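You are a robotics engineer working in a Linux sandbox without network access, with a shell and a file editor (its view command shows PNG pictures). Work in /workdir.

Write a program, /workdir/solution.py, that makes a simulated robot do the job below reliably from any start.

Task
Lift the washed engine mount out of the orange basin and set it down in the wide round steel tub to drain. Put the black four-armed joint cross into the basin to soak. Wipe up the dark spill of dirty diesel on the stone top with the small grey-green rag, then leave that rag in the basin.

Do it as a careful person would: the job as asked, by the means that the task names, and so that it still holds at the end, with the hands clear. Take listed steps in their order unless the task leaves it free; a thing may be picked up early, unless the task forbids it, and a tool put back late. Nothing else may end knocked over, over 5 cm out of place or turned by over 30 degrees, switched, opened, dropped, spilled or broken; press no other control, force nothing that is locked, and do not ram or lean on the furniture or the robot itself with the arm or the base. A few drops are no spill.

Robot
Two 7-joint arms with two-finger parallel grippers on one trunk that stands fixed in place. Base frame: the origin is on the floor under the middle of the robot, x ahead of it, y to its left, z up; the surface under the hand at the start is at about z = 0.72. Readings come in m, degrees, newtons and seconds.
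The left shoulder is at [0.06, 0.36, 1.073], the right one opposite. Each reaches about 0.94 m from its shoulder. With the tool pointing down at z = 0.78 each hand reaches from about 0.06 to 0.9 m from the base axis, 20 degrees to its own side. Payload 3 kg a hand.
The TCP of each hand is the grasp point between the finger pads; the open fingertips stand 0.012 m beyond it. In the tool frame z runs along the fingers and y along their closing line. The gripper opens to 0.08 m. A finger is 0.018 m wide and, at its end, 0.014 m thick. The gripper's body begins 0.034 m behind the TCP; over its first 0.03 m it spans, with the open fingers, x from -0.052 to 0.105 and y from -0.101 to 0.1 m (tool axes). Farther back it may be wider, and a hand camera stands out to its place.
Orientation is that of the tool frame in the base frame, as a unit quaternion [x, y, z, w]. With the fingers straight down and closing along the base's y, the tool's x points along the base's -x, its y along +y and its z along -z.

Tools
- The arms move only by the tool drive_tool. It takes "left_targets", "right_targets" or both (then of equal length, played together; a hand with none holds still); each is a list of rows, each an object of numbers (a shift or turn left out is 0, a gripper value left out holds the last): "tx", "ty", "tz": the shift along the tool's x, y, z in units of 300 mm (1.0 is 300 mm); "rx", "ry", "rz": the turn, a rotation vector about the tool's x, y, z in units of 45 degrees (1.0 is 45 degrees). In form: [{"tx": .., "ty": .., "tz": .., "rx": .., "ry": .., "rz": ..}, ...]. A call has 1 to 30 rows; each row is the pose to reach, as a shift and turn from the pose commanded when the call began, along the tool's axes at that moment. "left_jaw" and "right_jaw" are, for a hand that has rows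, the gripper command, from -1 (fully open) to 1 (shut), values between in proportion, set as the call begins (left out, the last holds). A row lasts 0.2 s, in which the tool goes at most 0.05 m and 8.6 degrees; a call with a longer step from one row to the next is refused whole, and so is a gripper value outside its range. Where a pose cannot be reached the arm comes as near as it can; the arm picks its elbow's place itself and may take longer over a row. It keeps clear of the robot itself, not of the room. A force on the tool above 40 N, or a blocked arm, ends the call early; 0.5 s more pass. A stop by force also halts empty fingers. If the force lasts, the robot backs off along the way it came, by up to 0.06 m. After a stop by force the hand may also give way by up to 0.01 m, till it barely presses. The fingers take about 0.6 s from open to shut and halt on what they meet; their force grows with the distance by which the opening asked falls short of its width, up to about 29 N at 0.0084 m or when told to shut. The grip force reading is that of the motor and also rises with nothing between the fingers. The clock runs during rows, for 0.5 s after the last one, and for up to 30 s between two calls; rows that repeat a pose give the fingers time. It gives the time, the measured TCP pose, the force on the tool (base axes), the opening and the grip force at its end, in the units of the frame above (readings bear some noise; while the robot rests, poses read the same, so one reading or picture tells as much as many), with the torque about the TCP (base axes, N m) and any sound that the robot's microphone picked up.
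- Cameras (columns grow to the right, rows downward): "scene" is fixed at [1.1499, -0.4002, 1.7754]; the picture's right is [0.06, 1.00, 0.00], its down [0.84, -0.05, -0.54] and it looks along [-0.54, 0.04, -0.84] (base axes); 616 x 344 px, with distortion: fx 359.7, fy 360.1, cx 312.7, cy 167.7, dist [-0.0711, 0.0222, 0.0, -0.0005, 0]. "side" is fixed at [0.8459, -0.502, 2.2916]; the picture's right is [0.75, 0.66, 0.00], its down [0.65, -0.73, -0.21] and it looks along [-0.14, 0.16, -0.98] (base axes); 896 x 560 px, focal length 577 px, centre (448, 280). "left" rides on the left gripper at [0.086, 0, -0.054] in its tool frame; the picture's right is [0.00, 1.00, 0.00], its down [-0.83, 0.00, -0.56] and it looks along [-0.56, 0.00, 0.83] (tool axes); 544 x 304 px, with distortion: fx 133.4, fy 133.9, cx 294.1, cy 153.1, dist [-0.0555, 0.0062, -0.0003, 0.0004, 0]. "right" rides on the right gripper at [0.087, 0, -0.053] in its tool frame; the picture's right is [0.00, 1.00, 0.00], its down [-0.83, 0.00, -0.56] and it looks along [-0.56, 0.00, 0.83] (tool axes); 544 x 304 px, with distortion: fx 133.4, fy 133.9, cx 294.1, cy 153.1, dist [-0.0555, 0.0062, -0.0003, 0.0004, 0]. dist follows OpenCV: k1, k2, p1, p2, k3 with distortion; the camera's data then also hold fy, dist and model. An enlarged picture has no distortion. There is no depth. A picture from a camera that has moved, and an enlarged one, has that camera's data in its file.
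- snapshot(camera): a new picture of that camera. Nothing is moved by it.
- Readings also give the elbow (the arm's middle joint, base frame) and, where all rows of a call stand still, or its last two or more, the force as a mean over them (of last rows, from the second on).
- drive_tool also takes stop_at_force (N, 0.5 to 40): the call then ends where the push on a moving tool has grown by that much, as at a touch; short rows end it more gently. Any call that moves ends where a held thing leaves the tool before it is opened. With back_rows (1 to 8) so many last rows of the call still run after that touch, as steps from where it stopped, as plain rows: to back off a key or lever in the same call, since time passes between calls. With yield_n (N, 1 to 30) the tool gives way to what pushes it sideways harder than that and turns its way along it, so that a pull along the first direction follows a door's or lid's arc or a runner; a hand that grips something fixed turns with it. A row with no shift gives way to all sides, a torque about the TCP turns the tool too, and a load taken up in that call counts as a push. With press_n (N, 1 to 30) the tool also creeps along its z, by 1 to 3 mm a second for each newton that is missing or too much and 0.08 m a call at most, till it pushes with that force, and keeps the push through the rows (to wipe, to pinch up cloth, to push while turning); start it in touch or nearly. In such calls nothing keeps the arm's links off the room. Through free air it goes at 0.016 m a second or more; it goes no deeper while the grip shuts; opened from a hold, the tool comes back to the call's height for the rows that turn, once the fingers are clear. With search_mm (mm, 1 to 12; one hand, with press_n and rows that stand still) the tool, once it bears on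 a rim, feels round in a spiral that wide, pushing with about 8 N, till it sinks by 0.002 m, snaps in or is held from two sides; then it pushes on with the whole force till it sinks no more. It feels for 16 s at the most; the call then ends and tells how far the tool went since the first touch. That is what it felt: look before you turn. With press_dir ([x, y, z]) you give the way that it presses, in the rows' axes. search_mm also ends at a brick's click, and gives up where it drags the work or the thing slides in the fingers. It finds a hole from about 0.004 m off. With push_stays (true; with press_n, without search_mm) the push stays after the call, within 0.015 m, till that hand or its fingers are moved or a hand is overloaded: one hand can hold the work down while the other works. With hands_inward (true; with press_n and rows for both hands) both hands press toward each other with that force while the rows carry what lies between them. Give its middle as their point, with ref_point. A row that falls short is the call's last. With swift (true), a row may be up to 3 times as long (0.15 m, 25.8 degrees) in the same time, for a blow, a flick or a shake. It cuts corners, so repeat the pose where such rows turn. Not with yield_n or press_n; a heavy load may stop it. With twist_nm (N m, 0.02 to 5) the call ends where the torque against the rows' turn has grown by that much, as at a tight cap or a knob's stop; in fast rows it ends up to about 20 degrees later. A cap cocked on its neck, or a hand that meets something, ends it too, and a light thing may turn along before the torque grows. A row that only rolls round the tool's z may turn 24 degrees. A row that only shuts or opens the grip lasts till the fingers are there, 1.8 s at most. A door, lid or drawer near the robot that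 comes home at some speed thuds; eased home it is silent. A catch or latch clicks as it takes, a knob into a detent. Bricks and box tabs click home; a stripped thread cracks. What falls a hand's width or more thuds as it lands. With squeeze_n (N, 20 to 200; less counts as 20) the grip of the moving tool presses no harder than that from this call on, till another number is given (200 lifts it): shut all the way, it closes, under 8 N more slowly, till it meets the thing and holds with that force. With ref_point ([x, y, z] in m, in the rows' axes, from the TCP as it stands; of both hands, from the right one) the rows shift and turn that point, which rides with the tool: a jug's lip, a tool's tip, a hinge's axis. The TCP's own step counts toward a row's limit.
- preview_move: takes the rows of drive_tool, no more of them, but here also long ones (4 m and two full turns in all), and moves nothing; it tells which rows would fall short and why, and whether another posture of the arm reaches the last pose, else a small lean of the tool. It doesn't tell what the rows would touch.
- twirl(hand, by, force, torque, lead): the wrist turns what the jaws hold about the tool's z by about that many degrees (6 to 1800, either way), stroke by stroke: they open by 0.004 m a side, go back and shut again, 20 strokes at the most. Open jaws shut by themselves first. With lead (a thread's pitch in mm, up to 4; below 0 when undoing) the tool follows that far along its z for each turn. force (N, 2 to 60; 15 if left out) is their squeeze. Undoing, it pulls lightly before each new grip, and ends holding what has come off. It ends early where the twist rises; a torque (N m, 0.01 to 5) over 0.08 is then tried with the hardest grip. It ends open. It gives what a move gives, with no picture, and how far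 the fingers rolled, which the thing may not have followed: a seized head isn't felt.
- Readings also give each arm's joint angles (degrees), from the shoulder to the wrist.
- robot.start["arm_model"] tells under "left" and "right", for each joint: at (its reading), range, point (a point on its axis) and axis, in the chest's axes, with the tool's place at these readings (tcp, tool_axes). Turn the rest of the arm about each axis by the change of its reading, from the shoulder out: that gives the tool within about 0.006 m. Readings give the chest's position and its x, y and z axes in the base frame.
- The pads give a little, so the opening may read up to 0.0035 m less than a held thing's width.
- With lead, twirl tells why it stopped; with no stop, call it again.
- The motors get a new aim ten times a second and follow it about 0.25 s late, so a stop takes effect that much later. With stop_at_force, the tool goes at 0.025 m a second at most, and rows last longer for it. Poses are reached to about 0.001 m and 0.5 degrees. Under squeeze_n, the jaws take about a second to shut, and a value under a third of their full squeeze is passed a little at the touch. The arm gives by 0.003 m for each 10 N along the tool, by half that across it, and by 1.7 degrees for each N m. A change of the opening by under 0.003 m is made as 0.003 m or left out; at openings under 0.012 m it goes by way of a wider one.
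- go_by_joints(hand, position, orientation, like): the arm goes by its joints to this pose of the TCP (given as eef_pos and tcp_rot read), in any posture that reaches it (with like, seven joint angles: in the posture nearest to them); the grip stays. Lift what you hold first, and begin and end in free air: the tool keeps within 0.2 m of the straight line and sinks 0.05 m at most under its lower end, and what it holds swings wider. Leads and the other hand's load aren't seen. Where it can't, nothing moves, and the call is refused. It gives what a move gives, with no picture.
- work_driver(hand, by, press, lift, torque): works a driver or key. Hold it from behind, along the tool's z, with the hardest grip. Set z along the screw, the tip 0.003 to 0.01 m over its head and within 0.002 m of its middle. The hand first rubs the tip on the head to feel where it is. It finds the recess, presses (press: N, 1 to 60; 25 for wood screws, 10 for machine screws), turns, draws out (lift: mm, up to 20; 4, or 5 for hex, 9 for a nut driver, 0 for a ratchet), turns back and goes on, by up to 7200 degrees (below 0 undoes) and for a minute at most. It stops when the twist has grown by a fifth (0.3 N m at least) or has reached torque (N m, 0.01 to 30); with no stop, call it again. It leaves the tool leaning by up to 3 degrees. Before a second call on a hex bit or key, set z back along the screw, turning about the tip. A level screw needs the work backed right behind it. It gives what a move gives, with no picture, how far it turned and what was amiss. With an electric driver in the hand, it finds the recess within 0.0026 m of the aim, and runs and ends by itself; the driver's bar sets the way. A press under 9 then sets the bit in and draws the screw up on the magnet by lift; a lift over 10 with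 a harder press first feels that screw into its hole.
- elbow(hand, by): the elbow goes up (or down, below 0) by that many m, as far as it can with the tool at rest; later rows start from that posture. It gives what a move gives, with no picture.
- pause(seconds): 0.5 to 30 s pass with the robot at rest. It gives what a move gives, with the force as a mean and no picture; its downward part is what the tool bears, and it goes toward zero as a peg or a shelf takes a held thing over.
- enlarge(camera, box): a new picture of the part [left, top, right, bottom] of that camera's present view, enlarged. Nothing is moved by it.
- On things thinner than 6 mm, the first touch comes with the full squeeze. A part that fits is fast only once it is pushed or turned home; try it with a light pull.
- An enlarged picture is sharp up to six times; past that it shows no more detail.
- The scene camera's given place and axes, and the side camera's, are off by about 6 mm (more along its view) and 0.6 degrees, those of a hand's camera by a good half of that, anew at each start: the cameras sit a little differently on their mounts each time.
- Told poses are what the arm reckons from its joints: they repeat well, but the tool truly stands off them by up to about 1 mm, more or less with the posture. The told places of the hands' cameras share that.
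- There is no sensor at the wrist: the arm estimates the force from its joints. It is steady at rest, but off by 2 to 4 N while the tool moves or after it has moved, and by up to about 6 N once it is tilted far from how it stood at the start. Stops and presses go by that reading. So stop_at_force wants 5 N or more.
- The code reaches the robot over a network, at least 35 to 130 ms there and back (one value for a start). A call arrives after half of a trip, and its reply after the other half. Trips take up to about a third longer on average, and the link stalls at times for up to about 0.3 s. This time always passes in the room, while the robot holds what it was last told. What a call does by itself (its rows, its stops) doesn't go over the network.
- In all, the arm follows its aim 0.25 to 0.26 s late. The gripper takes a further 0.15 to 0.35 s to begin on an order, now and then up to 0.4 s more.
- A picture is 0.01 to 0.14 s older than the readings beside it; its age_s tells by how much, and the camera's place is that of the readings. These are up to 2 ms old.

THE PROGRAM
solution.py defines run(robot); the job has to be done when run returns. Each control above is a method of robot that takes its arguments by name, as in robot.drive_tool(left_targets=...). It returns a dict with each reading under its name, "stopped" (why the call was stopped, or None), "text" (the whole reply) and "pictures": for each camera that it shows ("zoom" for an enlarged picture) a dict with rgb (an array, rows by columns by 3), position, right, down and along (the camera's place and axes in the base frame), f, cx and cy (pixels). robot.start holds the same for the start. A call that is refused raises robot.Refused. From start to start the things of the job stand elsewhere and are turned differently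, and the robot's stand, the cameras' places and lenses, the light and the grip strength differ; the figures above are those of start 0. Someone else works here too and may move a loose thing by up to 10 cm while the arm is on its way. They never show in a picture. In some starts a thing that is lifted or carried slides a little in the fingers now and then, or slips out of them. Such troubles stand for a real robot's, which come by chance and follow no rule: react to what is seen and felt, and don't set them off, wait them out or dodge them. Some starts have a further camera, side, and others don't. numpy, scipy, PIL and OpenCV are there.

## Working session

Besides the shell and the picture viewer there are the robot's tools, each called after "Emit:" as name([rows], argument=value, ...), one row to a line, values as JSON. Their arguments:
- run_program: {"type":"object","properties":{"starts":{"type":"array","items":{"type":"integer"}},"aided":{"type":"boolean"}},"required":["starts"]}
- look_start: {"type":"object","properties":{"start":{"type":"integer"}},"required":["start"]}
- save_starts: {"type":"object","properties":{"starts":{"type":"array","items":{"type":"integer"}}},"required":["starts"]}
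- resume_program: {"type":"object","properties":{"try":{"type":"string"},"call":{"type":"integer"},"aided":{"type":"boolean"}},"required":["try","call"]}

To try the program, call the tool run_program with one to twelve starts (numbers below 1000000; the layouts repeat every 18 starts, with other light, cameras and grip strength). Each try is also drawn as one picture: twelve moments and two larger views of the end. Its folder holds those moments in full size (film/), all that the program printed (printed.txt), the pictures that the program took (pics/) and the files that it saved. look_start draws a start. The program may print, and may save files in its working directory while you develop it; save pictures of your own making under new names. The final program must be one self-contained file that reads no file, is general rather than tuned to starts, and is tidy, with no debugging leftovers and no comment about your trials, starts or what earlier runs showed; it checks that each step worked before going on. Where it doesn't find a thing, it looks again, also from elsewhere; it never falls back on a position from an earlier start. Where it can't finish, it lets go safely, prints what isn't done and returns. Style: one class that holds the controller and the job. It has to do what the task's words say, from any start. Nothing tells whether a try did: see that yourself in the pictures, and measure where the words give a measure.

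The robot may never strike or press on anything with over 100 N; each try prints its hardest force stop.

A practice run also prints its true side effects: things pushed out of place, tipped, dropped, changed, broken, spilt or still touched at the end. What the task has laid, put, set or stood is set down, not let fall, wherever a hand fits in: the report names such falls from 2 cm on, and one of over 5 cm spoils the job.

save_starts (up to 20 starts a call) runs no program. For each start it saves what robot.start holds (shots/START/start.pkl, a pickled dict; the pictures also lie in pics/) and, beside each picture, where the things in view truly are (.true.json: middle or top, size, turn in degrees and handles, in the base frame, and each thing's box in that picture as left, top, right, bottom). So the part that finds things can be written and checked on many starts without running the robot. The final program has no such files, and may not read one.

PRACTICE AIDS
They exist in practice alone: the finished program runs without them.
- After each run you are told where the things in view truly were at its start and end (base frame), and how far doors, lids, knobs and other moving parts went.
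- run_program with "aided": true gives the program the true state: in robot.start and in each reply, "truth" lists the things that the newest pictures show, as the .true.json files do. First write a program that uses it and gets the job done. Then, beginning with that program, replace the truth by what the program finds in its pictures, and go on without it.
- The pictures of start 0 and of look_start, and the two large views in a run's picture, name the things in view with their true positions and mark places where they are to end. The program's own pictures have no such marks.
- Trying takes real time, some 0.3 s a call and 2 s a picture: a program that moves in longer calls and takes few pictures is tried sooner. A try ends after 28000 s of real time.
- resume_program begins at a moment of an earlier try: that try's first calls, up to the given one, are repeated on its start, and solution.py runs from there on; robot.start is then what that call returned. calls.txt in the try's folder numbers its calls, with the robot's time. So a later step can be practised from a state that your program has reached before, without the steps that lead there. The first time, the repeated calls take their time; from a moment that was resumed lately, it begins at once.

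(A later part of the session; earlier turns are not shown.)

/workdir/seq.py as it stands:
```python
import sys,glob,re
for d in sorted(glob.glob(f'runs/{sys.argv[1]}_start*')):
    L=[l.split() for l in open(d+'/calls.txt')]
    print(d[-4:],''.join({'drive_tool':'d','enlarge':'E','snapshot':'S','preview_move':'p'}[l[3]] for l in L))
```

```bash
cd /workdir && sed -n 470,930p job.py
```

```text
        """A yellowish green patch: a point of cloth near its middle, and its long axis."""
        grid = self.grid(centre, np.add(half, 0.09), 0.002)
        mask, warmer = self.rag_cells(pic, grid, self.THINGS["rag"]["face"])
        for patch in self.patches(mask, grid, centre, np.add(half, 0.01 * lenient)):
            if warmer[patch].mean() > 0.055:
                offsets = (grid[patch] - grid[patch].mean(0)) @ [1, 1j]
                depth = cv2.distanceTransform(np.uint8(patch), cv2.DIST_L2, 3)[patch]
                middle = np.where(depth >= min(4, depth.max()), abs(offsets), 1).argmin()
                return np.array([*grid[patch][middle], np.angle((offsets ** 2).sum(), True) / 2])
        return None

    def find_spill(self, pic, centre, half):
        """The middle of a green patch on the top that is no warmer than the stone."""
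        grid = self.grid(centre, np.add(half, 0.06), 0.002)
        greener, warmer, clear = self.tints(pic, grid, self.TOP)
        mask = clear & self.bare_top(pic, grid) & (greener > 0.018)
        for patch in self.patches(mask, grid, centre, half):
            if warmer[patch].mean() < 0.04 and greener[patch].mean() > 0.025:
                return grid[patch].mean(0)
        return None

    def residue(self, pic, centre):
        """The cells round the spill's place that still show a film of diesel."""
        grid = self.grid(centre, 0.11, 0.002)
        greener, warmer, clear = self.tints(pic, grid, self.TOP)
        near = np.linalg.norm(grid - centre, axis=2) < 0.07
        film = clear & near & self.bare_top(pic, grid) & (greener - 0.08 * warmer > 0.013)
        return grid[cv2.morphologyEx(np.uint8(film), cv2.MORPH_OPEN, np.ones((3, 3))) > 0]

    # ------------------------------------------------------------------ searching

    def over(self, point, z, back=0.0):
        """The pose over a point, or as near to it as the arm comfortably gets."""
        arm = np.subtract(point[:2], (back, 0)) - self.SHOULDERS["right"]
        reach = np.linalg.norm(arm)
        return [*(self.SHOULDERS["right"] + arm / reach * np.clip(reach, *self.REACH)), z, 0, 0]

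    def views(self, near):
        """Pictures of the work area from one place after another, with what each covers."""
        for centre in sorted(self.LOOKOUTS, key=lambda c: (c[0], self.apart(c, near))):
            self.travel(self.over(centre, 1.12, back=0.06))
            yield self.look("right", centre, (0.22, 0.25)), centre, (0.21, 0.22)
        self.travel(self.over(self.REST, 1.2))
        for camera in ["left", *self.fixed_cameras]:
            yield (self.look(camera, *self.AREA), *self.AREA)

    def sight(self, thing, near, half, **options):
        """Looks for a thing near a point with the working hand's camera."""
        find = {"mount": self.find_mount, "cross": self.find_cross, "rag": self.find_rag}[thing]
        pic = self.look("right", near, half + 0.075, self.THINGS[thing]["face"])
        spot = find(pic, near, half, **options)
        if spot is not None:
            self.places[thing] = spot
            self.first_seen.setdefault(thing, spot)
        return spot

    def locate(self, thing):
        """The thing's spot as seen from right above it; first where it was last known."""
        find = {"mount": self.find_mount, "cross": self.find_cross, "rag": self.find_rag}[thing]
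        last = self.places.get(thing)
        guesses = (find(*view) for view in self.views(self.pose() if last is None else last))
        for guess in itertools.chain([last], guesses):
            if guess is not None:
                self.travel(self.over(guess, self.THINGS[thing]["look"]))
                spot = self.sight(thing, guess, 0.12)
                if spot is not None:
                    return spot
        raise RuntimeError(f"the {thing} is nowhere to be seen")

    def locate_vessel(self, name, pics):
        """Finds a vessel in the pictures or from elsewhere, and confirms it from above.

        Where the two places agree, their mean evens out the cameras' errors.
        """
        guesses = (self.find_vessel(name, [pic], centre, np.add(half, 0.1), 0.004)
                   for pic, centre, half in self.views(self.pose()))
        for guess in itertools.chain([self.find_vessel(name, pics, *self.AREA, 0.004)], guesses):
            if guess is not None:
                self.travel(self.over(guess, 1.2, back=0.13))
                centre = self.find_vessel(name, [self.look("right")], guess, 0.12)
                if centre is not None:
                    agreed = self.apart(centre, guess) < 0.035
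                    self.vessels[name] = (centre + guess) / 2 if agreed else centre
                    return
        raise RuntimeError(f"the {name} is nowhere to be seen")

    def vessel_moved(self, name):
        """Looks whether a vessel has been moved, and notes its new place."""
        pics = [self.look(camera) for camera in ("scene", "left")]
        centre = self.find_vessel(name, pics, self.vessels[name], 0.13, 0.004)
        if centre is None or self.apart(centre, self.vessels[name]) < 0.035:
            return False
        self.vessels[name] = centre
        return True

    def locate_spill(self):
        """Parks the left hand where it sees the spill, and notes who else sees it."""
        for lookout in self.LEFT_LOOKOUTS:
            if self.drive(lookout, hand="left"):
                continue
            for camera, (centre, half) in itertools.product(
                    ["left", *self.fixed_cameras], [((0.48, -0.08), 0.22), self.AREA]):
                if camera not in self.spill_views:
                    pic = self.look(camera, centre, half)
                    spill = self.find_spill(pic, centre, half)
                    if spill is not None and all(self.apart(spill, other) < 0.06
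                                                 for other in self.spill_views.values()):
                        self.spill_views[camera] = spill
                    if self.places.get("rag") is None:
                        self.places["rag"] = self.find_rag(pic, centre, half)
            if self.spill_views:
                self.places["spill"] = next(iter(self.spill_views.values()))
                return

    def measure_spill(self):
        """Looks at the spill from near by, and aslant, as from above it mirrors the lamps."""
        guess = self.places["spill"]
        for back in (0.16, 0.08):
            self.travel(self.over(guess, 1.0, back))
            spill = self.find_spill(self.look("right", guess, 0.12), guess, 0.06)
            if spill is not None:
                self.places["spill"] = spill
                return

    # ------------------------------------------------------------------- handling

    def lose(self):
        """Notes that the held thing has left the fingers, about where the hand is."""
        if self.held:
            self.places[self.held] = self.pose()[:2]
        self.held = None

    def pinching(self):
        """Whether the fingers press on something solid."""
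        return self.state["right_opening"] > 0.008 and self.state["right_finger_force"] > 4

    def firm(self, thing):
        """Whether the opening is that of a good grip on the thing."""
        least, most = self.THINGS[thing]["width"]
        return least < self.state["right_opening"] < most

    def still_held(self):
        if self.held == "rag" and self.state["right_opening"] < 0.001:
            below = self.pose()[:3] - (0, 0, 0.03)
            cloth, _ = self.rag_cells(self.look("right"), self.grid(below, 0.02, 0.002), below[2])
            if cloth.mean() < 0.1:
                self.lose()
        elif self.held != "rag" and not self.pinching():
            self.lose()
        return self.held is not None

    def carry(self, goal, step=0.025):
        """Moves the held thing through free air; False if it has slipped out."""
        for _ in range(2):
            stop = self.drive(goal, step=step)
            if not self.still_held():
                return False
            if not stop:
                return True
        raise RuntimeError(f"the {self.held} could not be carried: {stop}")

    def approach(self, thing, point, yaw, tilt):
        """The poses from which to look at the thing, to hover over it and to grip it."""
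        size = self.THINGS[thing]
        z = size["grip"] + 0.0001 * abs(tilt)
        grip = np.array([*point[:2], z, self.wrist_yaw(point, yaw), tilt])
        hover = self.at_height(grip, size["hover"])
        return [self.upright(hover, size["look"]), hover, grip]

    def slides(self, spot):
        """Ways to take the cross by a pin and slide it off the vessels, but not to the edge."""
        def ease(shift):
            point = spot[:2] + shift[:2]
            return min(self.room(point), self.apart(point, self.SHOULDERS["right"]) - 0.24)

        nearest = min(self.first_seen["cross"][0] - spot[0], -0.02)
        shifts = [np.array([*(0.06 * self.heading(yaw)), 0, 0, 0]) for yaw in range(0, 360, 20)]
        shifts = sorted((shift for shift in shifts if shift[0] > nearest), key=ease, reverse=True)
        for side, turn, tilt, out in itertools.product(
                spot[2] + np.arange(0, 360, 90), (0, 18, -18, 35, -35, 180, 160, 200),
                (*self.THINGS["cross"]["tilts"], 5, -30), (0.038, 0.045, 0.051)):
            way = self.approach("cross", spot[:2] - out * self.heading(side), side + turn, tilt)
            if self.clearance(way[1:])[1:].min() > 0:
                awkward = (self.wrap(turn, 180) / 15) ** 2 + abs(tilt) / 10 + (out - 0.038) / 0.003
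                for rank, shift in enumerate(shifts[:4]):
                    end = way[2] + shift
                    yield rank + awkward, [*way, end, *self.rise(end, self.CLEAR)]

    def plan_grip(self, thing, spot):
        """An approach with room to spare; else one that slides the cross out, or a tight one."""
        size = self.THINGS[thing]
        options = [(abs(turn - size["turns"][0]) / 12 + abs(tilt) / 10,
                    self.approach(thing, spot, spot[2] + turn + side, tilt))
                   for turn, side, tilt in itertools.product(
                       size["turns"], range(0, 360, size["period"]), size["tilts"])]
        way = self.choose(options, least=0.01, load=thing == "cross")
        if way is None and thing == "cross":
            way = self.choose(self.slides(spot))
        return way or self.choose(options)

    def close_on(self, thing, grip):
        """Sinks round the thing and shuts the fingers; False if they meet something early."""
        if not self.drive(grip + (0, 0, 0.005, 0, 0), step=0.003, stop_at_force=8):
            self.drive(grip, step=0.0015, stop_at_force=6)
        if self.pose()[2] > grip[2] + (0.02 if thing == "rag" else 0.005):
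            return False
        self.set_jaws(0)
        return True

    def draw_in(self, grip):
        """The way that brings a thing in from the top's front edge, where there is room."""
        start = self.at_height(grip, grip[2] + 0.018)
        ends = [start + (*(length * self.heading(yaw)), 0, 0, 0)
                for length in (0.10, 0.07, 0.04) for yaw in range(-60, 61, 20)]
        ends = [pose for pose in ends
                if self.room(pose) > 0.1 and self.clearance([start, pose])[1:].min() > 0.005]
        return [start, max(ends, key=tuple)] if ends else []

    def lift(self, thing):
        """Raises the gripped thing; False if it slips out, or slides and is put down again."""
        grip = self.pose()
        way = self.draw_in(grip) if thing == "cross" else []
        last = way[-1] if way else grip
        self.held, self.lifted_from = thing, self.at_height(last, grip[2])
        way += self.rise(last, self.THINGS[thing]["carry"])
        stop = self.drive(*way, step=0.02)
        if self.still_held() and not self.firm(thing):
            self.put_back()
        return self.held is not None and (not stop or self.carry(way[-1], step=0.02))

    def fetch(self, thing):
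        """Finds a thing, grips it and lifts it, as often as it is moved or slips out."""
        doubted = None
        for _ in range(2 * self.TRIES):
            self.set_jaws(0.08)
            spot = self.locate(thing)
            way = self.plan_grip(thing, spot)
            if way:
                self.travel(way[0])
                spot = self.sight(thing, spot, 0.03)
                way = None if spot is None else self.plan_grip(thing, spot)
            if not way:
                continue
            look, hover, grip, *slide = way
            self.travel(look)
            if self.drive(hover, step=0.03):
                continue
            if doubted is None or self.apart(spot, doubted) > 0.01:
                near = self.sight(thing, spot, 0.03, lenient=True)
                if near is None or self.apart(near, spot) > 0.012:
                    doubted = spot
                    continue
            if slide:
                self.set_jaws(0.05)
            if not self.close_on(thing, grip):
                continue
            if slide:
                self.drive(slide[0], step=0.005, stop_at_force=20)
                self.places[thing] = spot[:2] + self.pose()[:2] - grip[:2]
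            elif self.firm(thing) and self.lift(thing):
                return spot
        raise RuntimeError(f"the {thing} could not be picked up")

    def lower(self, rest):
        """Lowers the held thing till it stands; False if it is lost or meets something early."""
        sag, force = (0.05, 12) if self.held == "mount" else (0.09, 6)
        early = self.drive(self.at_height(rest, rest[2] + 0.045), step=0.005, stop_at_force=10)
        if not self.still_held() or early and self.pose()[2] > rest[2] + sag:
            return False
        self.touch_down(rest - (0, 0, 0.008, 0, 0), force)
        return self.held is not None

    def release(self):
        self.set_jaws(self.state["right_opening"] + (0.04 if self.held == "rag" else 0.018))
        self.lose()

    def put_back(self):
        """Sets the held thing down where it was lifted from."""
        above = self.upright(self.lifted_from, self.THINGS[self.held]["carry"])
        if self.pose()[2] < self.LOW or self.carry(above):
            self.lower(self.lifted_from)
        if self.held:
            self.release()

    def plan_rest(self, vessel, offsets, carry_z, rest_z):
        """The way down to the first offset from a vessel's middle that the hand can reach."""
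        for offset in offsets:
            rests = [np.array([*(self.vessels[vessel] + offset), rest_z, yaw, 0])
                     for yaw in (0, 45, -45, 90)]
            way = self.choose((abs(rest[3]) / 20, [self.at_height(rest, carry_z), rest])
                              for rest in rests)
            if way:
                return way
        raise RuntimeError(f"the hand cannot reach into the {vessel}")

    def deliver(self, thing, vessel, offsets, rest_z):
        """Sets the held thing down in a vessel; True if it is then seen there."""
        carry_z = self.THINGS[thing]["carry"]
        for _ in range(self.TRIES):
            above, rest = self.plan_rest(vessel, offsets, carry_z, rest_z)
            if not self.carry(above):
                return False
            if self.vessel_moved(vessel):
                continue
            if self.lower(rest) and not self.vessel_moved(vessel):
                self.release()
                self.travel(self.over(rest, self.THINGS[thing]["look"]))
                spot = self.sight(thing, rest, 0.06)
                return spot is not None and self.inside(vessel, spot)
            if not self.held or not self.carry(self.at_height(self.pose(), carry_z)):
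                return False
        raise RuntimeError(f"something is in the way of the {thing} in the {vessel}")

    # -------------------------------------------------------------------- the job

    def survey(self):
        self.locate_spill()
        pics = [self.cameras[camera] for camera in ("scene", "left", "right")]
        for name in self.VESSELS:
            self.locate_vessel(name, pics)

    def free_spots(self, distance):
        """An offset in the basin along the strip that the mount has left; then more central."""
        offset, along = self.vacated[:2], self.heading(self.vacated[2])
        spot = offset + distance * along * (1 if offset @ along < 0 else -1)
        return [share * spot for share in (1, 0.8, 0.6, 0.3, 0)]

    def move_mount(self):
        self.places["mount"] = self.vessels["basin"]
        for _ in range(self.TRIES):
            spot = self.fetch("mount")
            if self.vacated is None:
                self.vacated = spot - (*self.vessels["basin"], 0)
            inward = self.SHOULDERS["right"] - self.vessels["tub"]
            offsets = [inward / np.linalg.norm(inward) * d for d in (0, 0.02, 0.04, 0.055)]
            if self.deliver("mount", "tub", offsets, self.THINGS["mount"]["grip"]):
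                return
        raise RuntimeError("the mount would not stay in the tub")

    def soak_cross(self):
        for _ in range(self.TRIES):
            self.fetch("cross")
            if self.deliver("cross", "basin", self.free_spots(-0.012), 0.741):
                return
        raise RuntimeError("the cross would not stay in the basin")

    def strokes(self, centre, yaw, z):
        """Back-and-forth passes over a point, along the fingers' closing line."""
        return [[np.array([*(centre + lane * self.heading(yaw) + side * self.heading(yaw + 90)),
                           z, yaw, 0]) for side in (0.04, -0.04, 0)]
                for lane in (-0.014, 0.014, 0)]

    def rub(self, centre):
        """Lays the held rag on the spill and rubs it about under the fingertips."""
        size = self.THINGS["rag"]
        options = []
        for yaw in range(-60, 181, 15):
            rest = np.array([*centre, size["grip"] + 0.002, yaw, 0])
            passes = itertools.chain(*self.strokes(centre, yaw, rest[2]))
            options.append((0, [self.at_height(rest, size["carry"]), rest, *passes]))
        way = self.choose(options)
        if way is None:
            raise RuntimeError("the hand has no room over the spill")
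        if not self.carry(way[0], step=0.04) or not self.lower(way[1] + (0, 0, 0.006, 0, 0)):
            return
        self.release()
        self.drive(self.at_height(way[1], size["hover"] + 0.03), step=0.02)
        spot = self.sight("rag", centre, 0.05)
        if spot is None:
            return
        rest = np.array([*spot[:2], *way[1][2:]])
        self.set_jaws(0.012)
        self.drive(self.at_height(rest, rest[2] + 0.035), step=0.02)
        self.touch_down(rest - (0, 0, 0.005, 0, 0), 6)
        for index in range(10):
            stroke = self.strokes(centre, rest[3], self.pose()[2])[index % 3]
            if self.drive(*stroke, step=0.008, press_n=5):
                break
        self.places["rag"] = self.pose()[:2]
        self.drive(self.at_height(self.pose(), size["hover"]), step=0.015)

    def spill_left(self):
        """Holds the rag aside; gives the film that is left, as offsets from the spill's middle."""
        if not self.held:
            self.fetch("rag")
        for aside in (self.vessels["basin"], self.REST):
            goal = self.over(aside, self.THINGS["rag"]["carry"])
            if not self.held or not self.carry(goal, step=0.04):
                self.travel(goal)
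            pics = [(self.look(camera, seen, 0.11), seen)
                    for camera, seen in self.spill_views.items()]
            films = [self.residue(pic, seen) - seen for pic, seen in pics
                     if self.unobstructed(pic, seen)]
            if films:
                return max(films, key=len)
        raise RuntimeError("the spill's place is hidden from the cameras")

    def wipe_spill(self):
        if not self.spill_views:
            raise RuntimeError("the spill is nowhere to be seen")
        self.measure_spill()
        centre = self.places["spill"]
        for attempt in range(self.TRIES // 2):
            if not self.held:
                self.fetch("rag")
            self.rub(centre)
            film = self.spill_left()
            if len(film) < (5 if attempt == 0 else 25):
                return
            centre = self.places["spill"] + 0.7 * film.mean(0)
        print("Not done: some of the spill would not come off.")

    def leave_rag(self):
        for _ in range(self.TRIES):
            if not self.held:
                self.fetch("rag")
            if self.deliver("rag", "basin", self.free_spots(0.06), 0.764):
                return
        raise RuntimeError("the rag would not stay in the basin")

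    def withdraw(self):
        """Puts back whatever is still in the fingers and takes the hand clear."""
        if self.held:
            self.put_back()
        self.set_jaws(0.08)
        self.travel(self.REST)

    def work(self):
        steps = [("set the engine mount down in the tub", self.move_mount),
                 ("put the joint cross into the basin", self.soak_cross),
                 ("wipe up the spill", self.wipe_spill),
                 ("leave the rag in the basin", self.leave_rag)]
        try:
            self.survey()
            while steps:
                steps[0][1]()
                steps.pop(0)
        except (RuntimeError, self.robot.Refused) as reason:
            print(f"Stopped, as {reason}. Not done: {'; '.join(name for name, _ in steps)}.")
        try:
            self.withdraw()
        except (RuntimeError, self.robot.Refused) as reason:
            print(f"The hand could not be taken clear, as {reason}.")


def run(robot):
    Job(robot).work()
```

```bash
cd /workdir && cp job.py job_v044.py && cp job.py solution.py && python -c "import solution" && cmp job.py solution.py && echo same
```

```text
same
```

Emit:
run_program(starts=[6001,6002,6003,6004,6005,6006,6007,6008,6009,6010,6011,6012])

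```text
start 6001: the program ran to its end; ended at 261 s after 130 calls; force stops 0; side effects: none; picture: runs/044_start6001/film.png
truly, at the start (base frame, m): engine mount middle [0.717, -0.467, 0.793], turned 120.0 degrees; catch tub middle [0.8, -0.08, 0.76], turned -90.0 degrees; universal joint cross middle [0.301, -0.194, 0.733], turned -30.0 degrees; wash basin middle [0.67, -0.47, 0.789], turned -90.0 degrees; small rag middle [0.422, 0.075, 0.729], its own corners [[0.389, 0.035, 0.72], [0.391, 0.035, 0.72], [0.39, 0.034, 0.723], [0.39, 0.038, 0.728]], 23% lying open; emery paper middle [0.607, -0.442, 0.734], its own corners [[0.601, -0.472, 0.724], [0.638, -0.439, 0.724], [0.612, -0.413, 0.724], [0.575, -0.446, 0.73]], 82% lying open; wash rag middle [0.629, -0.561, 0.733], its own corners [[0.6, -0.588, 0.75], [0.662, -0.59, 0.74], [0.659, -0.531, 0.724], [0.598, -0.529, 0.729]], 97% lying open
truly, at the end (base frame, m): engine mount middle [0.797, -0.06, 0.793], turned -180.0 degrees; catch tub middle [0.8, -0.08, 0.76], turned -90.0 degrees; universal joint cross middle [0.71, -0.483, 0.737], turned -45.0 degrees; wash basin middle [0.67, -0.47, 0.789], turned -90.0 degrees; small rag middle [0.673, -0.42, 0.74], its own corners [[0.701, -0.463, 0.747], [0.702, -0.463, 0.748], [0.699, -0.465, 0.749], [0.687, -0.474, 0.749]], 19% lying open
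truly, parts that move: ball stud turns from 0 (shut) to 22 (open) degrees: -0 at the start, -0 to -0 on the way, -0 at the end

start 6002: the program ran to its end; ended at 292 s after 163 calls; force stops 0; side effects: none; picture: runs/044_start6002/film.png
truly, at the start (base frame, m): engine mount middle [0.753, -0.467, 0.793], turned 120.0 degrees; catch tub middle [0.731, -0.036, 0.76], turned 170.0 degrees; universal joint cross middle [0.354, -0.286, 0.733], turned 138.0 degrees; wash basin middle [0.706, -0.47, 0.789], turned -90.0 degrees; small rag middle [0.472, 0.075, 0.729], its own corners [[0.439, 0.035, 0.72], [0.441, 0.035, 0.72], [0.44, 0.034, 0.723], [0.44, 0.038, 0.728]], 23% lying open; stud nut middle [0.746, -0.43, 0.832], turned 120.0 degrees; stud nut middle [0.782, -0.492, 0.832], turned 120.0 degrees; emery paper middle [0.644, -0.442, 0.734], its own corners [[0.637, -0.471, 0.724], [0.675, -0.439, 0.724], [0.65, -0.413, 0.724], [0.612, -0.445, 0.73]], 84% lying open; wash rag middle [0.665, -0.561, 0.733], its own corners [[0.636, -0.589, 0.75], [0.698, -0.59, 0.741], [0.695, -0.531, 0.724], [0.633, -0.53, 0.729]], 98% lying open
truly, at the end (base frame, m): engine mount middle [0.73, -0.015, 0.793], turned 180.0 degrees; catch tub middle [0.731, -0.036, 0.76], turned 170.0 degrees; universal joint cross middle [0.753, -0.484, 0.737], turned 135.0 degrees; wash basin middle [0.706, -0.47, 0.789], turned -90.0 degrees; small rag middle [0.711, -0.429, 0.736], its own corners [[0.695, -0.475, 0.724], [0.696, -0.479, 0.724], [0.694, -0.48, 0.726], [0.691, -0.478, 0.732]], 20% lying open

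start 6003: the program ran to its end; ended at 266 s after 130 calls; force stops 0; side effects: none; picture: runs/044_start6003/film.png
truly, at the start (base frame, m): engine mount middle [0.797, -0.617, 0.793], turned 120.0 degrees; catch tub middle [0.799, -0.189, 0.76], turned 98.0 degrees; universal joint cross middle [0.426, -0.53, 0.733], turned -139.0 degrees; wash basin middle [0.75, -0.62, 0.789], turned -90.0 degrees; small rag middle [0.522, -0.075, 0.729], its own corners [[0.489, -0.115, 0.72], [0.491, -0.115, 0.72], [0.49, -0.116, 0.723], [0.49, -0.112, 0.728]], 23% lying open
truly, at the end (base frame, m): engine mount middle [0.795, -0.172, 0.793], turned -180.0 degrees; catch tub middle [0.799, -0.189, 0.76], turned 98.0 degrees; universal joint cross middle [0.793, -0.642, 0.737], turned -129.0 degrees; wash basin middle [0.75, -0.62, 0.789], turned -90.0 degrees; small rag middle [0.754, -0.575, 0.736], its own corners [[0.704, -0.6, 0.729], [0.706, -0.601, 0.729], [0.702, -0.599, 0.732], [0.702, -0.595, 0.736]], 20% lying open; pebble middle [0.584, 0.571, 0.952], turned 42.0 degrees

start 6004: the program ran to its end; ended at 258 s after 134 calls; force stops 0; side effects: none; picture: runs/044_start6004/film.png
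truly, at the start (base frame, m): engine mount middle [0.617, -0.656, 0.793], turned 120.0 degrees; catch tub middle [0.656, -0.25, 0.76], turned -85.0 degrees; universal joint cross middle [0.34, -0.469, 0.733], turned -90.0 degrees; wash basin middle [0.57, -0.659, 0.789], turned -90.0 degrees; small rag middle [0.422, 0.025, 0.729], its own corners [[0.389, -0.015, 0.72], [0.391, -0.015, 0.72], [0.39, -0.016, 0.723], [0.39, -0.012, 0.728]], 23% lying open; emery paper middle [0.507, -0.632, 0.734], its own corners [[0.501, -0.661, 0.724], [0.538, -0.628, 0.724], [0.512, -0.602, 0.724], [0.475, -0.636, 0.73]], 85% lying open
truly, at the end (base frame, m): engine mount middle [0.659, -0.228, 0.793], turned -180.0 degrees; catch tub middle [0.656, -0.25, 0.76], turned -85.0 degrees; universal joint cross middle [0.61, -0.668, 0.737], turned -45.0 degrees; wash basin middle [0.57, -0.659, 0.789], turned -90.0 degrees; small rag middle [0.605, -0.585, 0.74], its own corners [[0.629, -0.633, 0.724], [0.628, -0.627, 0.724], [0.632, -0.626, 0.724], [0.633, -0.627, 0.727]], 19% lying open; pebble middle [0.484, 0.671, 0.952], turned 42.0 degrees

start 6005: the program ran to its end; ended at 261 s after 132 calls; force stops 0; side effects: none; picture: runs/044_start6005/film.png
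truly, at the start (base frame, m): engine mount middle [0.617, -0.549, 0.793], turned 120.0 degrees; catch tub middle [0.7, -0.162, 0.76], turned -90.0 degrees; universal joint cross middle [0.364, -0.239, 0.733], turned -77.0 degrees; wash basin middle [0.57, -0.552, 0.789], turned -90.0 degrees; small rag middle [0.422, 0.025, 0.729], its own corners [[0.389, -0.015, 0.72], [0.391, -0.015, 0.72], [0.39, -0.016, 0.723], [0.39, -0.012, 0.728]], 23% lying open; mount bracket middle [0.55, 0.215, 0.745], turned -90.0 degrees; stud nut middle [0.61, -0.512, 0.832], turned 120.0 degrees
truly, at the end (base frame, m): engine mount middle [0.698, -0.148, 0.793], turned -180.0 degrees; catch tub middle [0.7, -0.162, 0.76], turned -90.0 degrees; universal joint cross middle [0.606, -0.563, 0.737], turned -45.0 degrees; wash basin middle [0.57, -0.552, 0.789], turned -90.0 degrees; small rag middle [0.568, -0.501, 0.74], its own corners [[0.596, -0.545, 0.748], [0.598, -0.545, 0.749], [0.596, -0.546, 0.75], [0.591, -0.55, 0.751]], 19% lying open; pebble middle [0.484, 0.671, 0.952], turned 42.0 degrees; emery paper middle [0.508, -0.525, 0.734], its own corners [[0.501, -0.554, 0.724], [0.538, -0.521, 0.724], [0.512, -0.495, 0.724], [0.475, -0.528, 0.73]], 83% lying open

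start 6006: the program ran to its end; ended at 259 s after 132 calls; force stops 0; side effects: none; picture: runs/044_start6006/film.png
truly, at the start (base frame, m): engine mount middle [0.617, -0.598, 0.793], turned 120.0 degrees; catch tub middle [0.702, -0.128, 0.76], turned 90.0 degrees; universal joint cross middle [0.455, -0.287, 0.733], turned -118.0 degrees; wash basin middle [0.57, -0.601, 0.789], turned -90.0 degrees; small rag middle [0.422, 0.075, 0.729], its own corners [[0.389, 0.035, 0.72], [0.391, 0.035, 0.72], [0.39, 0.034, 0.723], [0.39, 0.038, 0.728]], 23% lying open; mount bracket middle [0.55, 0.166, 0.745], turned -90.0 degrees
truly, at the end (base frame, m): engine mount middle [0.703, -0.106, 0.793], turned 180.0 degrees; catch tub middle [0.702, -0.128, 0.76], turned 90.0 degrees; universal joint cross middle [0.613, -0.613, 0.737], turned -45.0 degrees; wash basin middle [0.57, -0.601, 0.789], turned -90.0 degrees; small rag middle [0.573, -0.551, 0.739], its own corners [[0.593, -0.6, 0.748], [0.595, -0.6, 0.749], [0.59, -0.606, 0.747], [0.578, -0.607, 0.748]], 20% lying open; emery paper middle [0.507, -0.574, 0.734], its own corners [[0.5, -0.603, 0.724], [0.538, -0.57, 0.724], [0.512, -0.544, 0.724], [0.475, -0.577, 0.73]], 83% lying open

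start 6007: the program ran to its end; ended at 273 s after 143 calls; force stops 0; side effects: none; picture: runs/044_start6007/film.png
truly, at the start (base frame, m): engine mount middle [0.667, -0.607, 0.793], turned 120.0 degrees; catch tub middle [0.75, -0.22, 0.76], turned -90.0 degrees; universal joint cross middle [0.485, -0.267, 0.733], turned -22.0 degrees; wash basin middle [0.62, -0.61, 0.789], turned -90.0 degrees; small rag middle [0.472, 0.025, 0.729], its own corners [[0.439, -0.015, 0.72], [0.441, -0.015, 0.72], [0.44, -0.016, 0.723], [0.44, -0.012, 0.728]], 23% lying open; stud nut middle [0.66, -0.57, 0.832], turned 120.0 degrees; emery paper middle [0.557, -0.583, 0.734], its own corners [[0.551, -0.612, 0.724], [0.588, -0.579, 0.724], [0.562, -0.553, 0.724], [0.525, -0.586, 0.73]], 83% lying open
truly, at the end (base frame, m): engine mount middle [0.742, -0.201, 0.793], turned -180.0 degrees; catch tub middle [0.75, -0.22, 0.76], turned -90.0 degrees; universal joint cross middle [0.66, -0.622, 0.737], turned -45.0 degrees; wash basin middle [0.62, -0.61, 0.789], turned -90.0 degrees; small rag middle [0.622, -0.563, 0.74], its own corners [[0.645, -0.611, 0.751], [0.645, -0.611, 0.751], [0.644, -0.613, 0.752], [0.629, -0.617, 0.746]], 18% lying open; pebble middle [0.534, 0.671, 0.952], turned 42.0 degrees

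start 6008: the program ran to its end; ended at 255 s after 132 calls; force stops 0; side effects: none; picture: runs/044_start6008/film.png
truly, at the start (base frame, m): engine mount middle [0.617, -0.519, 0.793], turned 120.0 degrees; catch tub middle [0.7, -0.132, 0.76], turned -90.0 degrees; universal joint cross middle [0.34, -0.332, 0.733], turned -90.0 degrees; wash basin middle [0.57, -0.522, 0.789], turned -90.0 degrees; small rag middle [0.422, -0.025, 0.729], its own corners [[0.389, -0.065, 0.72], [0.391, -0.065, 0.72], [0.39, -0.066, 0.723], [0.39, -0.062, 0.728]], 23% lying open; stud nut middle [0.61, -0.482, 0.832], turned 120.0 degrees; stud nut middle [0.646, -0.544, 0.832], turned 120.0 degrees; emery paper middle [0.507, -0.495, 0.734], its own corners [[0.501, -0.524, 0.724], [0.538, -0.491, 0.724], [0.512, -0.465, 0.724], [0.475, -0.498, 0.73]], 82% lying open; wash rag middle [0.529, -0.613, 0.733], its own corners [[0.5, -0.64, 0.75], [0.561, -0.643, 0.741], [0.559, -0.583, 0.724], [0.497, -0.582, 0.729]], 95% lying open
truly, at the end (base frame, m): engine mount middle [0.697, -0.116, 0.793], turned -180.0 degrees; catch tub middle [0.7, -0.132, 0.76], turned -90.0 degrees; universal joint cross middle [0.608, -0.538, 0.737], turned -45.0 degrees; wash basin middle [0.57, -0.522, 0.789], turned -90.0 degrees; small rag middle [0.568, -0.479, 0.74], its own corners [[0.595, -0.522, 0.749], [0.595, -0.522, 0.75], [0.59, -0.528, 0.748], [0.58, -0.531, 0.75]], 19% lying open; pebble middle [0.484, 0.621, 0.952], turned 42.0 degrees; emery paper middle [0.507, -0.495, 0.734], its own corners [[0.501, -0.524, 0.724], [0.538, -0.491, 0.724], [0.512, -0.465, 0.724], [0.475, -0.498, 0.73]], 82% lying open

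start 6009: the program ran to its end; ended at 259 s after 140 calls; force stops 0; side effects: none; picture: runs/044_start6009/film.png
truly, at the start (base frame, m): engine mount middle [0.748, -0.467, 0.793], turned 120.0 degrees; catch tub middle [0.831, -0.08, 0.76], turned -90.0 degrees; universal joint cross middle [0.328, -0.387, 0.733], turned 111.0 degrees; wash basin middle [0.701, -0.47, 0.789], turned -90.0 degrees; small rag middle [0.422, 0.075, 0.729], its own corners [[0.389, 0.035, 0.72], [0.391, 0.035, 0.72], [0.39, 0.034, 0.723], [0.39, 0.038, 0.728]], 23% lying open; stud nut middle [0.741, -0.43, 0.832], turned 120.0 degrees; emery paper middle [0.638, -0.443, 0.734], its own corners [[0.631, -0.472, 0.724], [0.669, -0.44, 0.724], [0.644, -0.413, 0.724], [0.606, -0.446, 0.73]], 84% lying open; stud nut middle [0.777, -0.492, 0.832], turned 120.0 degrees; wash rag middle [0.66, -0.56, 0.733], its own corners [[0.631, -0.588, 0.75], [0.693, -0.59, 0.74], [0.69, -0.531, 0.724], [0.629, -0.529, 0.729]], 97% lying open
truly, at the end (base frame, m): engine mount middle [0.795, -0.079, 0.793], turned 180.0 degrees; catch tub middle [0.831, -0.08, 0.76], turned -90.0 degrees; universal joint cross middle [0.742, -0.484, 0.737], turned 135.0 degrees; wash basin middle [0.701, -0.47, 0.789], turned -90.0 degrees; small rag middle [0.702, -0.425, 0.739], its own corners [[0.726, -0.471, 0.749], [0.727, -0.469, 0.749], [0.723, -0.476, 0.747], [0.713, -0.478, 0.748]], 19% lying open

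start 6010: the program ran to its end; ended at 257 s after 130 calls; force stops 0; side effects: none; picture: runs/044_start6010/film.png
truly, at the start (base frame, m): engine mount middle [0.742, -0.567, 0.793], turned 120.0 degrees; catch tub middle [0.825, -0.18, 0.76], turned -90.0 degrees; universal joint cross middle [0.358, -0.508, 0.733], turned -34.0 degrees; wash basin middle [0.695, -0.57, 0.789], turned -90.0 degrees; small rag middle [0.422, -0.025, 0.729], its own corners [[0.389, -0.065, 0.72], [0.391, -0.065, 0.72], [0.39, -0.066, 0.723], [0.39, -0.062, 0.728]], 23% lying open; emery paper middle [0.632, -0.543, 0.734], its own corners [[0.625, -0.572, 0.724], [0.663, -0.539, 0.724], [0.637, -0.513, 0.724], [0.6, -0.546, 0.73]], 85% lying open; stud nut middle [0.735, -0.53, 0.832], turned 120.0 degrees
truly, at the end (base frame, m): engine mount middle [0.823, -0.165, 0.793], turned -180.0 degrees; catch tub middle [0.825, -0.18, 0.76], turned -90.0 degrees; universal joint cross middle [0.735, -0.585, 0.737], turned -45.0 degrees; wash basin middle [0.695, -0.57, 0.789], turned -90.0 degrees; small rag middle [0.691, -0.523, 0.741], its own corners [[0.712, -0.574, 0.748], [0.714, -0.573, 0.75], [0.708, -0.577, 0.746], [0.702, -0.576, 0.75]], 19% lying open; pebble middle [0.484, 0.621, 0.952], turned 42.0 degrees

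start 6011: the program ran to its end; ended at 269 s after 130 calls; force stops 0; side effects: none; picture: runs/044_start6011/film.png
truly, at the start (base frame, m): engine mount middle [0.617, -0.645, 0.793], turned 120.0 degrees; catch tub middle [0.708, -0.181, 0.76], turned -5.0 degrees; universal joint cross middle [0.341, -0.334, 0.733], turned 166.0 degrees; wash basin middle [0.57, -0.648, 0.789], turned -90.0 degrees; small rag middle [0.422, -0.025, 0.729], its own corners [[0.389, -0.065, 0.72], [0.391, -0.065, 0.72], [0.39, -0.066, 0.723], [0.39, -0.062, 0.728]], 23% lying open; stud nut middle [0.61, -0.608, 0.832], turned 120.0 degrees; mount bracket middle [0.55, 0.119, 0.745], turned -90.0 degrees; emery paper middle [0.507, -0.621, 0.734], its own corners [[0.5, -0.65, 0.724], [0.538, -0.617, 0.724], [0.513, -0.591, 0.724], [0.475, -0.624, 0.73]], 85% lying open
truly, at the end (base frame, m): engine mount middle [0.712, -0.168, 0.793], turned -180.0 degrees; catch tub middle [0.708, -0.181, 0.76], turned -5.0 degrees; universal joint cross middle [0.61, -0.663, 0.737], turned 135.0 degrees; wash basin middle [0.57, -0.648, 0.789], turned -90.0 degrees; small rag middle [0.572, -0.605, 0.741], its own corners [[0.594, -0.651, 0.748], [0.595, -0.648, 0.749], [0.596, -0.655, 0.75], [0.588, -0.657, 0.75]], 19% lying open; pebble middle [0.484, 0.621, 0.952], turned 42.0 degrees

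start 6012: the program ran to its end; ended at 257 s after 132 calls; force stops 0; side effects: none; picture: runs/044_start6012/film.png
truly, at the start (base frame, m): engine mount middle [0.738, -0.517, 0.793], turned 120.0 degrees; catch tub middle [0.688, -0.05, 0.76], turned 4.0 degrees; universal joint cross middle [0.352, -0.368, 0.733], turned 163.0 degrees; wash basin middle [0.691, -0.52, 0.789], turned -90.0 degrees; small rag middle [0.472, 0.025, 0.729], its own corners [[0.439, -0.015, 0.72], [0.441, -0.015, 0.72], [0.44, -0.016, 0.723], [0.44, -0.012, 0.728]], 23% lying open; stud nut middle [0.731, -0.48, 0.832], turned 120.0 degrees; mount bracket middle [0.671, 0.247, 0.745], turned -90.0 degrees
truly, at the end (base frame, m): engine mount middle [0.689, -0.025, 0.793], turned 180.0 degrees; catch tub middle [0.688, -0.05, 0.76], turned 4.0 degrees; universal joint cross middle [0.736, -0.538, 0.737], turned 133.0 degrees; wash basin middle [0.691, -0.52, 0.789], turned -90.0 degrees; small rag middle [0.698, -0.472, 0.736], its own corners [[0.647, -0.493, 0.733], [0.647, -0.493, 0.734], [0.644, -0.491, 0.735], [0.644, -0.483, 0.741]], 21% lying open; pebble middle [0.534, 0.671, 0.952], turned 42.0 degrees
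```

```bash
cd /workdir && wc -c runs/044_*/printed.txt && cat fin.py && python fin.py 044 6001=0.422,0.075 6002=0.472,0.075 6003=0.522,-0.075 6004=0.422,0.025 6005=0.422,0.025 6006=0.422,0.075 6007=0.472,0.025 6008=0.422,-0.025 6009=0.422,0.075 6010=0.422,-0.025 6011=0.422,-0.025 6012=0.472,0.025
```

```text
0 runs/044_start6001/printed.txt
0 runs/044_start6002/printed.txt
0 runs/044_start6003/printed.txt
0 runs/044_start6004/printed.txt
0 runs/044_start6005/printed.txt
0 runs/044_start6006/printed.txt
0 runs/044_start6007/printed.txt
0 runs/044_start6008/printed.txt
0 runs/044_start6009/printed.txt
0 runs/044_start6010/printed.txt
0 runs/044_start6011/printed.txt
0 runs/044_start6012/printed.txt
0 total
import sys
from dev import *
run=sys.argv[1]
rag=dict(a.split('=') for a in sys.argv[2:])
cols=[]
for d in sorted(glob.glob(f'runs/{run}_start*')):
    s=d.split('start')[1]
    r=eval(rag[s]); c=np.array([r[0]-0.023,r[1]-0.147])
    P=[load(f) for f in sorted(glob.glob(d+'/pics/*zoom.png'))]
    F=sorted(glob.glob(d+'/pics/*zoom.png'))
    left=[(f,p) for f,p in zip(F,P) if p['position'][1]>0.2]
    ims=[label(ortho(p,c,0.72,0.08,0.0007),f'{s} {f[-12:-9]}') for f,p in (left[0],left[-1])]
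    c0=load(d+'/pics/000_scene')
    fixed=[(f,p) for f,p in zip(F,P) if p['position'][2]>1.6]
    f,p=fixed[-1]
    ims.append(label(ortho(p,c,0.72,0.08,0.0007),f'{s} {f[-12:-9]} fixed'))
    cols.append(np.vstack(ims))
sheet(cols,6,'v/s.png')
```

View /workdir/v/s.png

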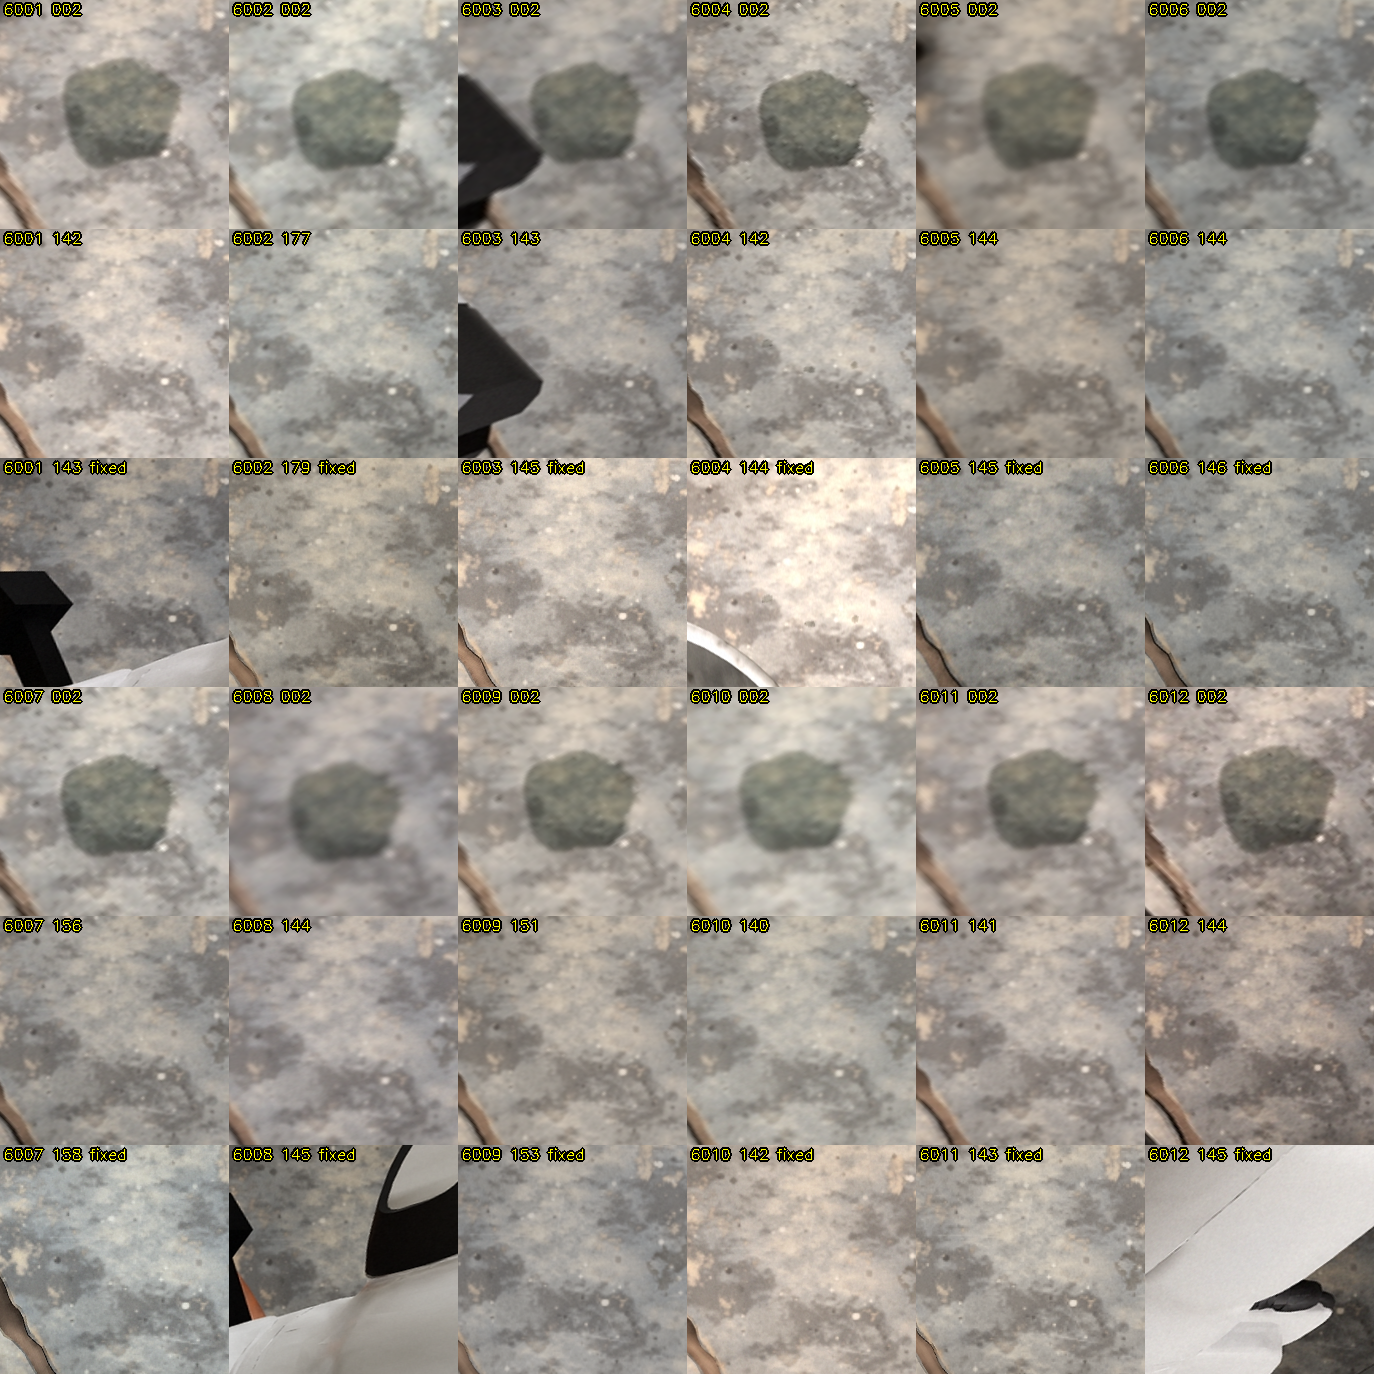

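```bash
cd /workdir && python seq.py 044 2>&1 | cut -c1-400; sed -n 1,12p runs/044_start6002/calls.txt | cut -c1-250; ls runs/044_start6002
```

```text
6001 dEEEEdSdSddEpdEpddEddddpdSSddSSddEddEdEpdEpddEddddpdSSddSSddEdEddEpdEpddEddddpddddddEddddddddddddddddEpdEpddEdddddEEpdSSdddSSddEdd
6002 dEEEdSdSddEpdEpddEddddpdSSddSSddEddEdEdEpdEpddEddddddEpdEpddEddEpdEpddEddddpdSSddpdSSdddSSddEdEddEpdEpddEddddpddddddEddddddddddddddddEpdEpddEdddddEEEpdSSdddSSddEdd
6003 dEEEdSdSddEpdEpddEddddpdSSddSSddEddEdEpdEpddEddddpdSSddSSddEdEddEpdEpddEddddpddddddEddddddddddddddddEpdEpddEdddddEEEpdSSdddSSddEdd
6004 dEEEEdSdSddEpdEpddEddddpdSSddSSddEddEdEpdEpddEddddpdSSddSSddEdEddEpdEpddEddddpddddddEddddddddddddddddEpdEpddEdddddEEpdSSpdSSdddSSddEdd
6005 dEEEEdSdSddEpdEpddEddddpdSSddSSddEddEdEdEpdEpddEddddpdSSddSSddEdEddEpdEpddEddddpddddddEddddddddddddddddEpdEpddEdddddEEpdSSdddSSddEdd
6006 dEEEdSdSddEpdEpddEddddpdSSddSSddEddEdEdEpdEpddEddddpdSSddSSddEdEddEpdEpddEddddpddddddEddddddddddddddddEpdEpddEdddddEEEpdSSdddSSddEdd
6007 dEEEdSdSddEpdEpddEddddpdSSddSSddEddEdEpdEpddEdddddEpdEpddEddddpdSSddSSddEdEddEpdEpddEddddpddddddEddddddddddddddddEpdEpddEdddddEEEpdSSdddSSddEdd
6008 dEEEEdSdSddEpdEpddEddddpdSSddSSddEddEdEdEpdEpddEddddpdSSddSSddEdEddEpdEpddEddddpddddddEddddddddddddddddEpdEpddEdddddEEpdSSdddSSddEdd
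6009 dEEEdSdSddEpdEpddEddddpppppppppdSSddSSddEddEdEdEpdEpddEddddpdSSddSSddEdEddEpdEpddEddddpddddddEddddddddddddddddEpdEpddEdddddEEEpdSSdddSSddEdd
6010 dEEEdSdSddEpdEpddEddddpdSSddSSddEddEdEpdEpddEddddpdSSddSSddEdEddEpdEpddEddddpddddddEddddddddddddddddEpdEpddEdddddEEEpdSSdddSSddEdd
6011 dEEEdSdSddEpdEpddEddddpdSSddSSddEddEdEpdEpddEddddpdSSddSSddEdEddEpdEpddEddddpddddddEddddddddddddddddEpdEpddEdddddEEEpdSSdddSSddEdd
6012 dEEEEdSdSddEpdEpddEddddpdSSddSSddEddEdEdEpdEpddEddddpdSSddSSddEdEddEpdEpddEddddpddddddEddddddddddddddddEpdEpddEdddddEEpdSSdddSSddEdd
1 2.5 s drive_tool
2 2.6 s enlarge
3 2.7 s enlarge
4 2.8 s enlarge
5 4.0 s drive_tool
6 4.1 s snapshot
7 7.0 s drive_tool
8 7.1 s snapshot
9 8.5 s drive_tool
10 12.2 s drive_tool
11 12.3 s enlarge
12 13.3 s preview_move
calls.txt
film
film.png
pics
printed.txt
solution.py
```

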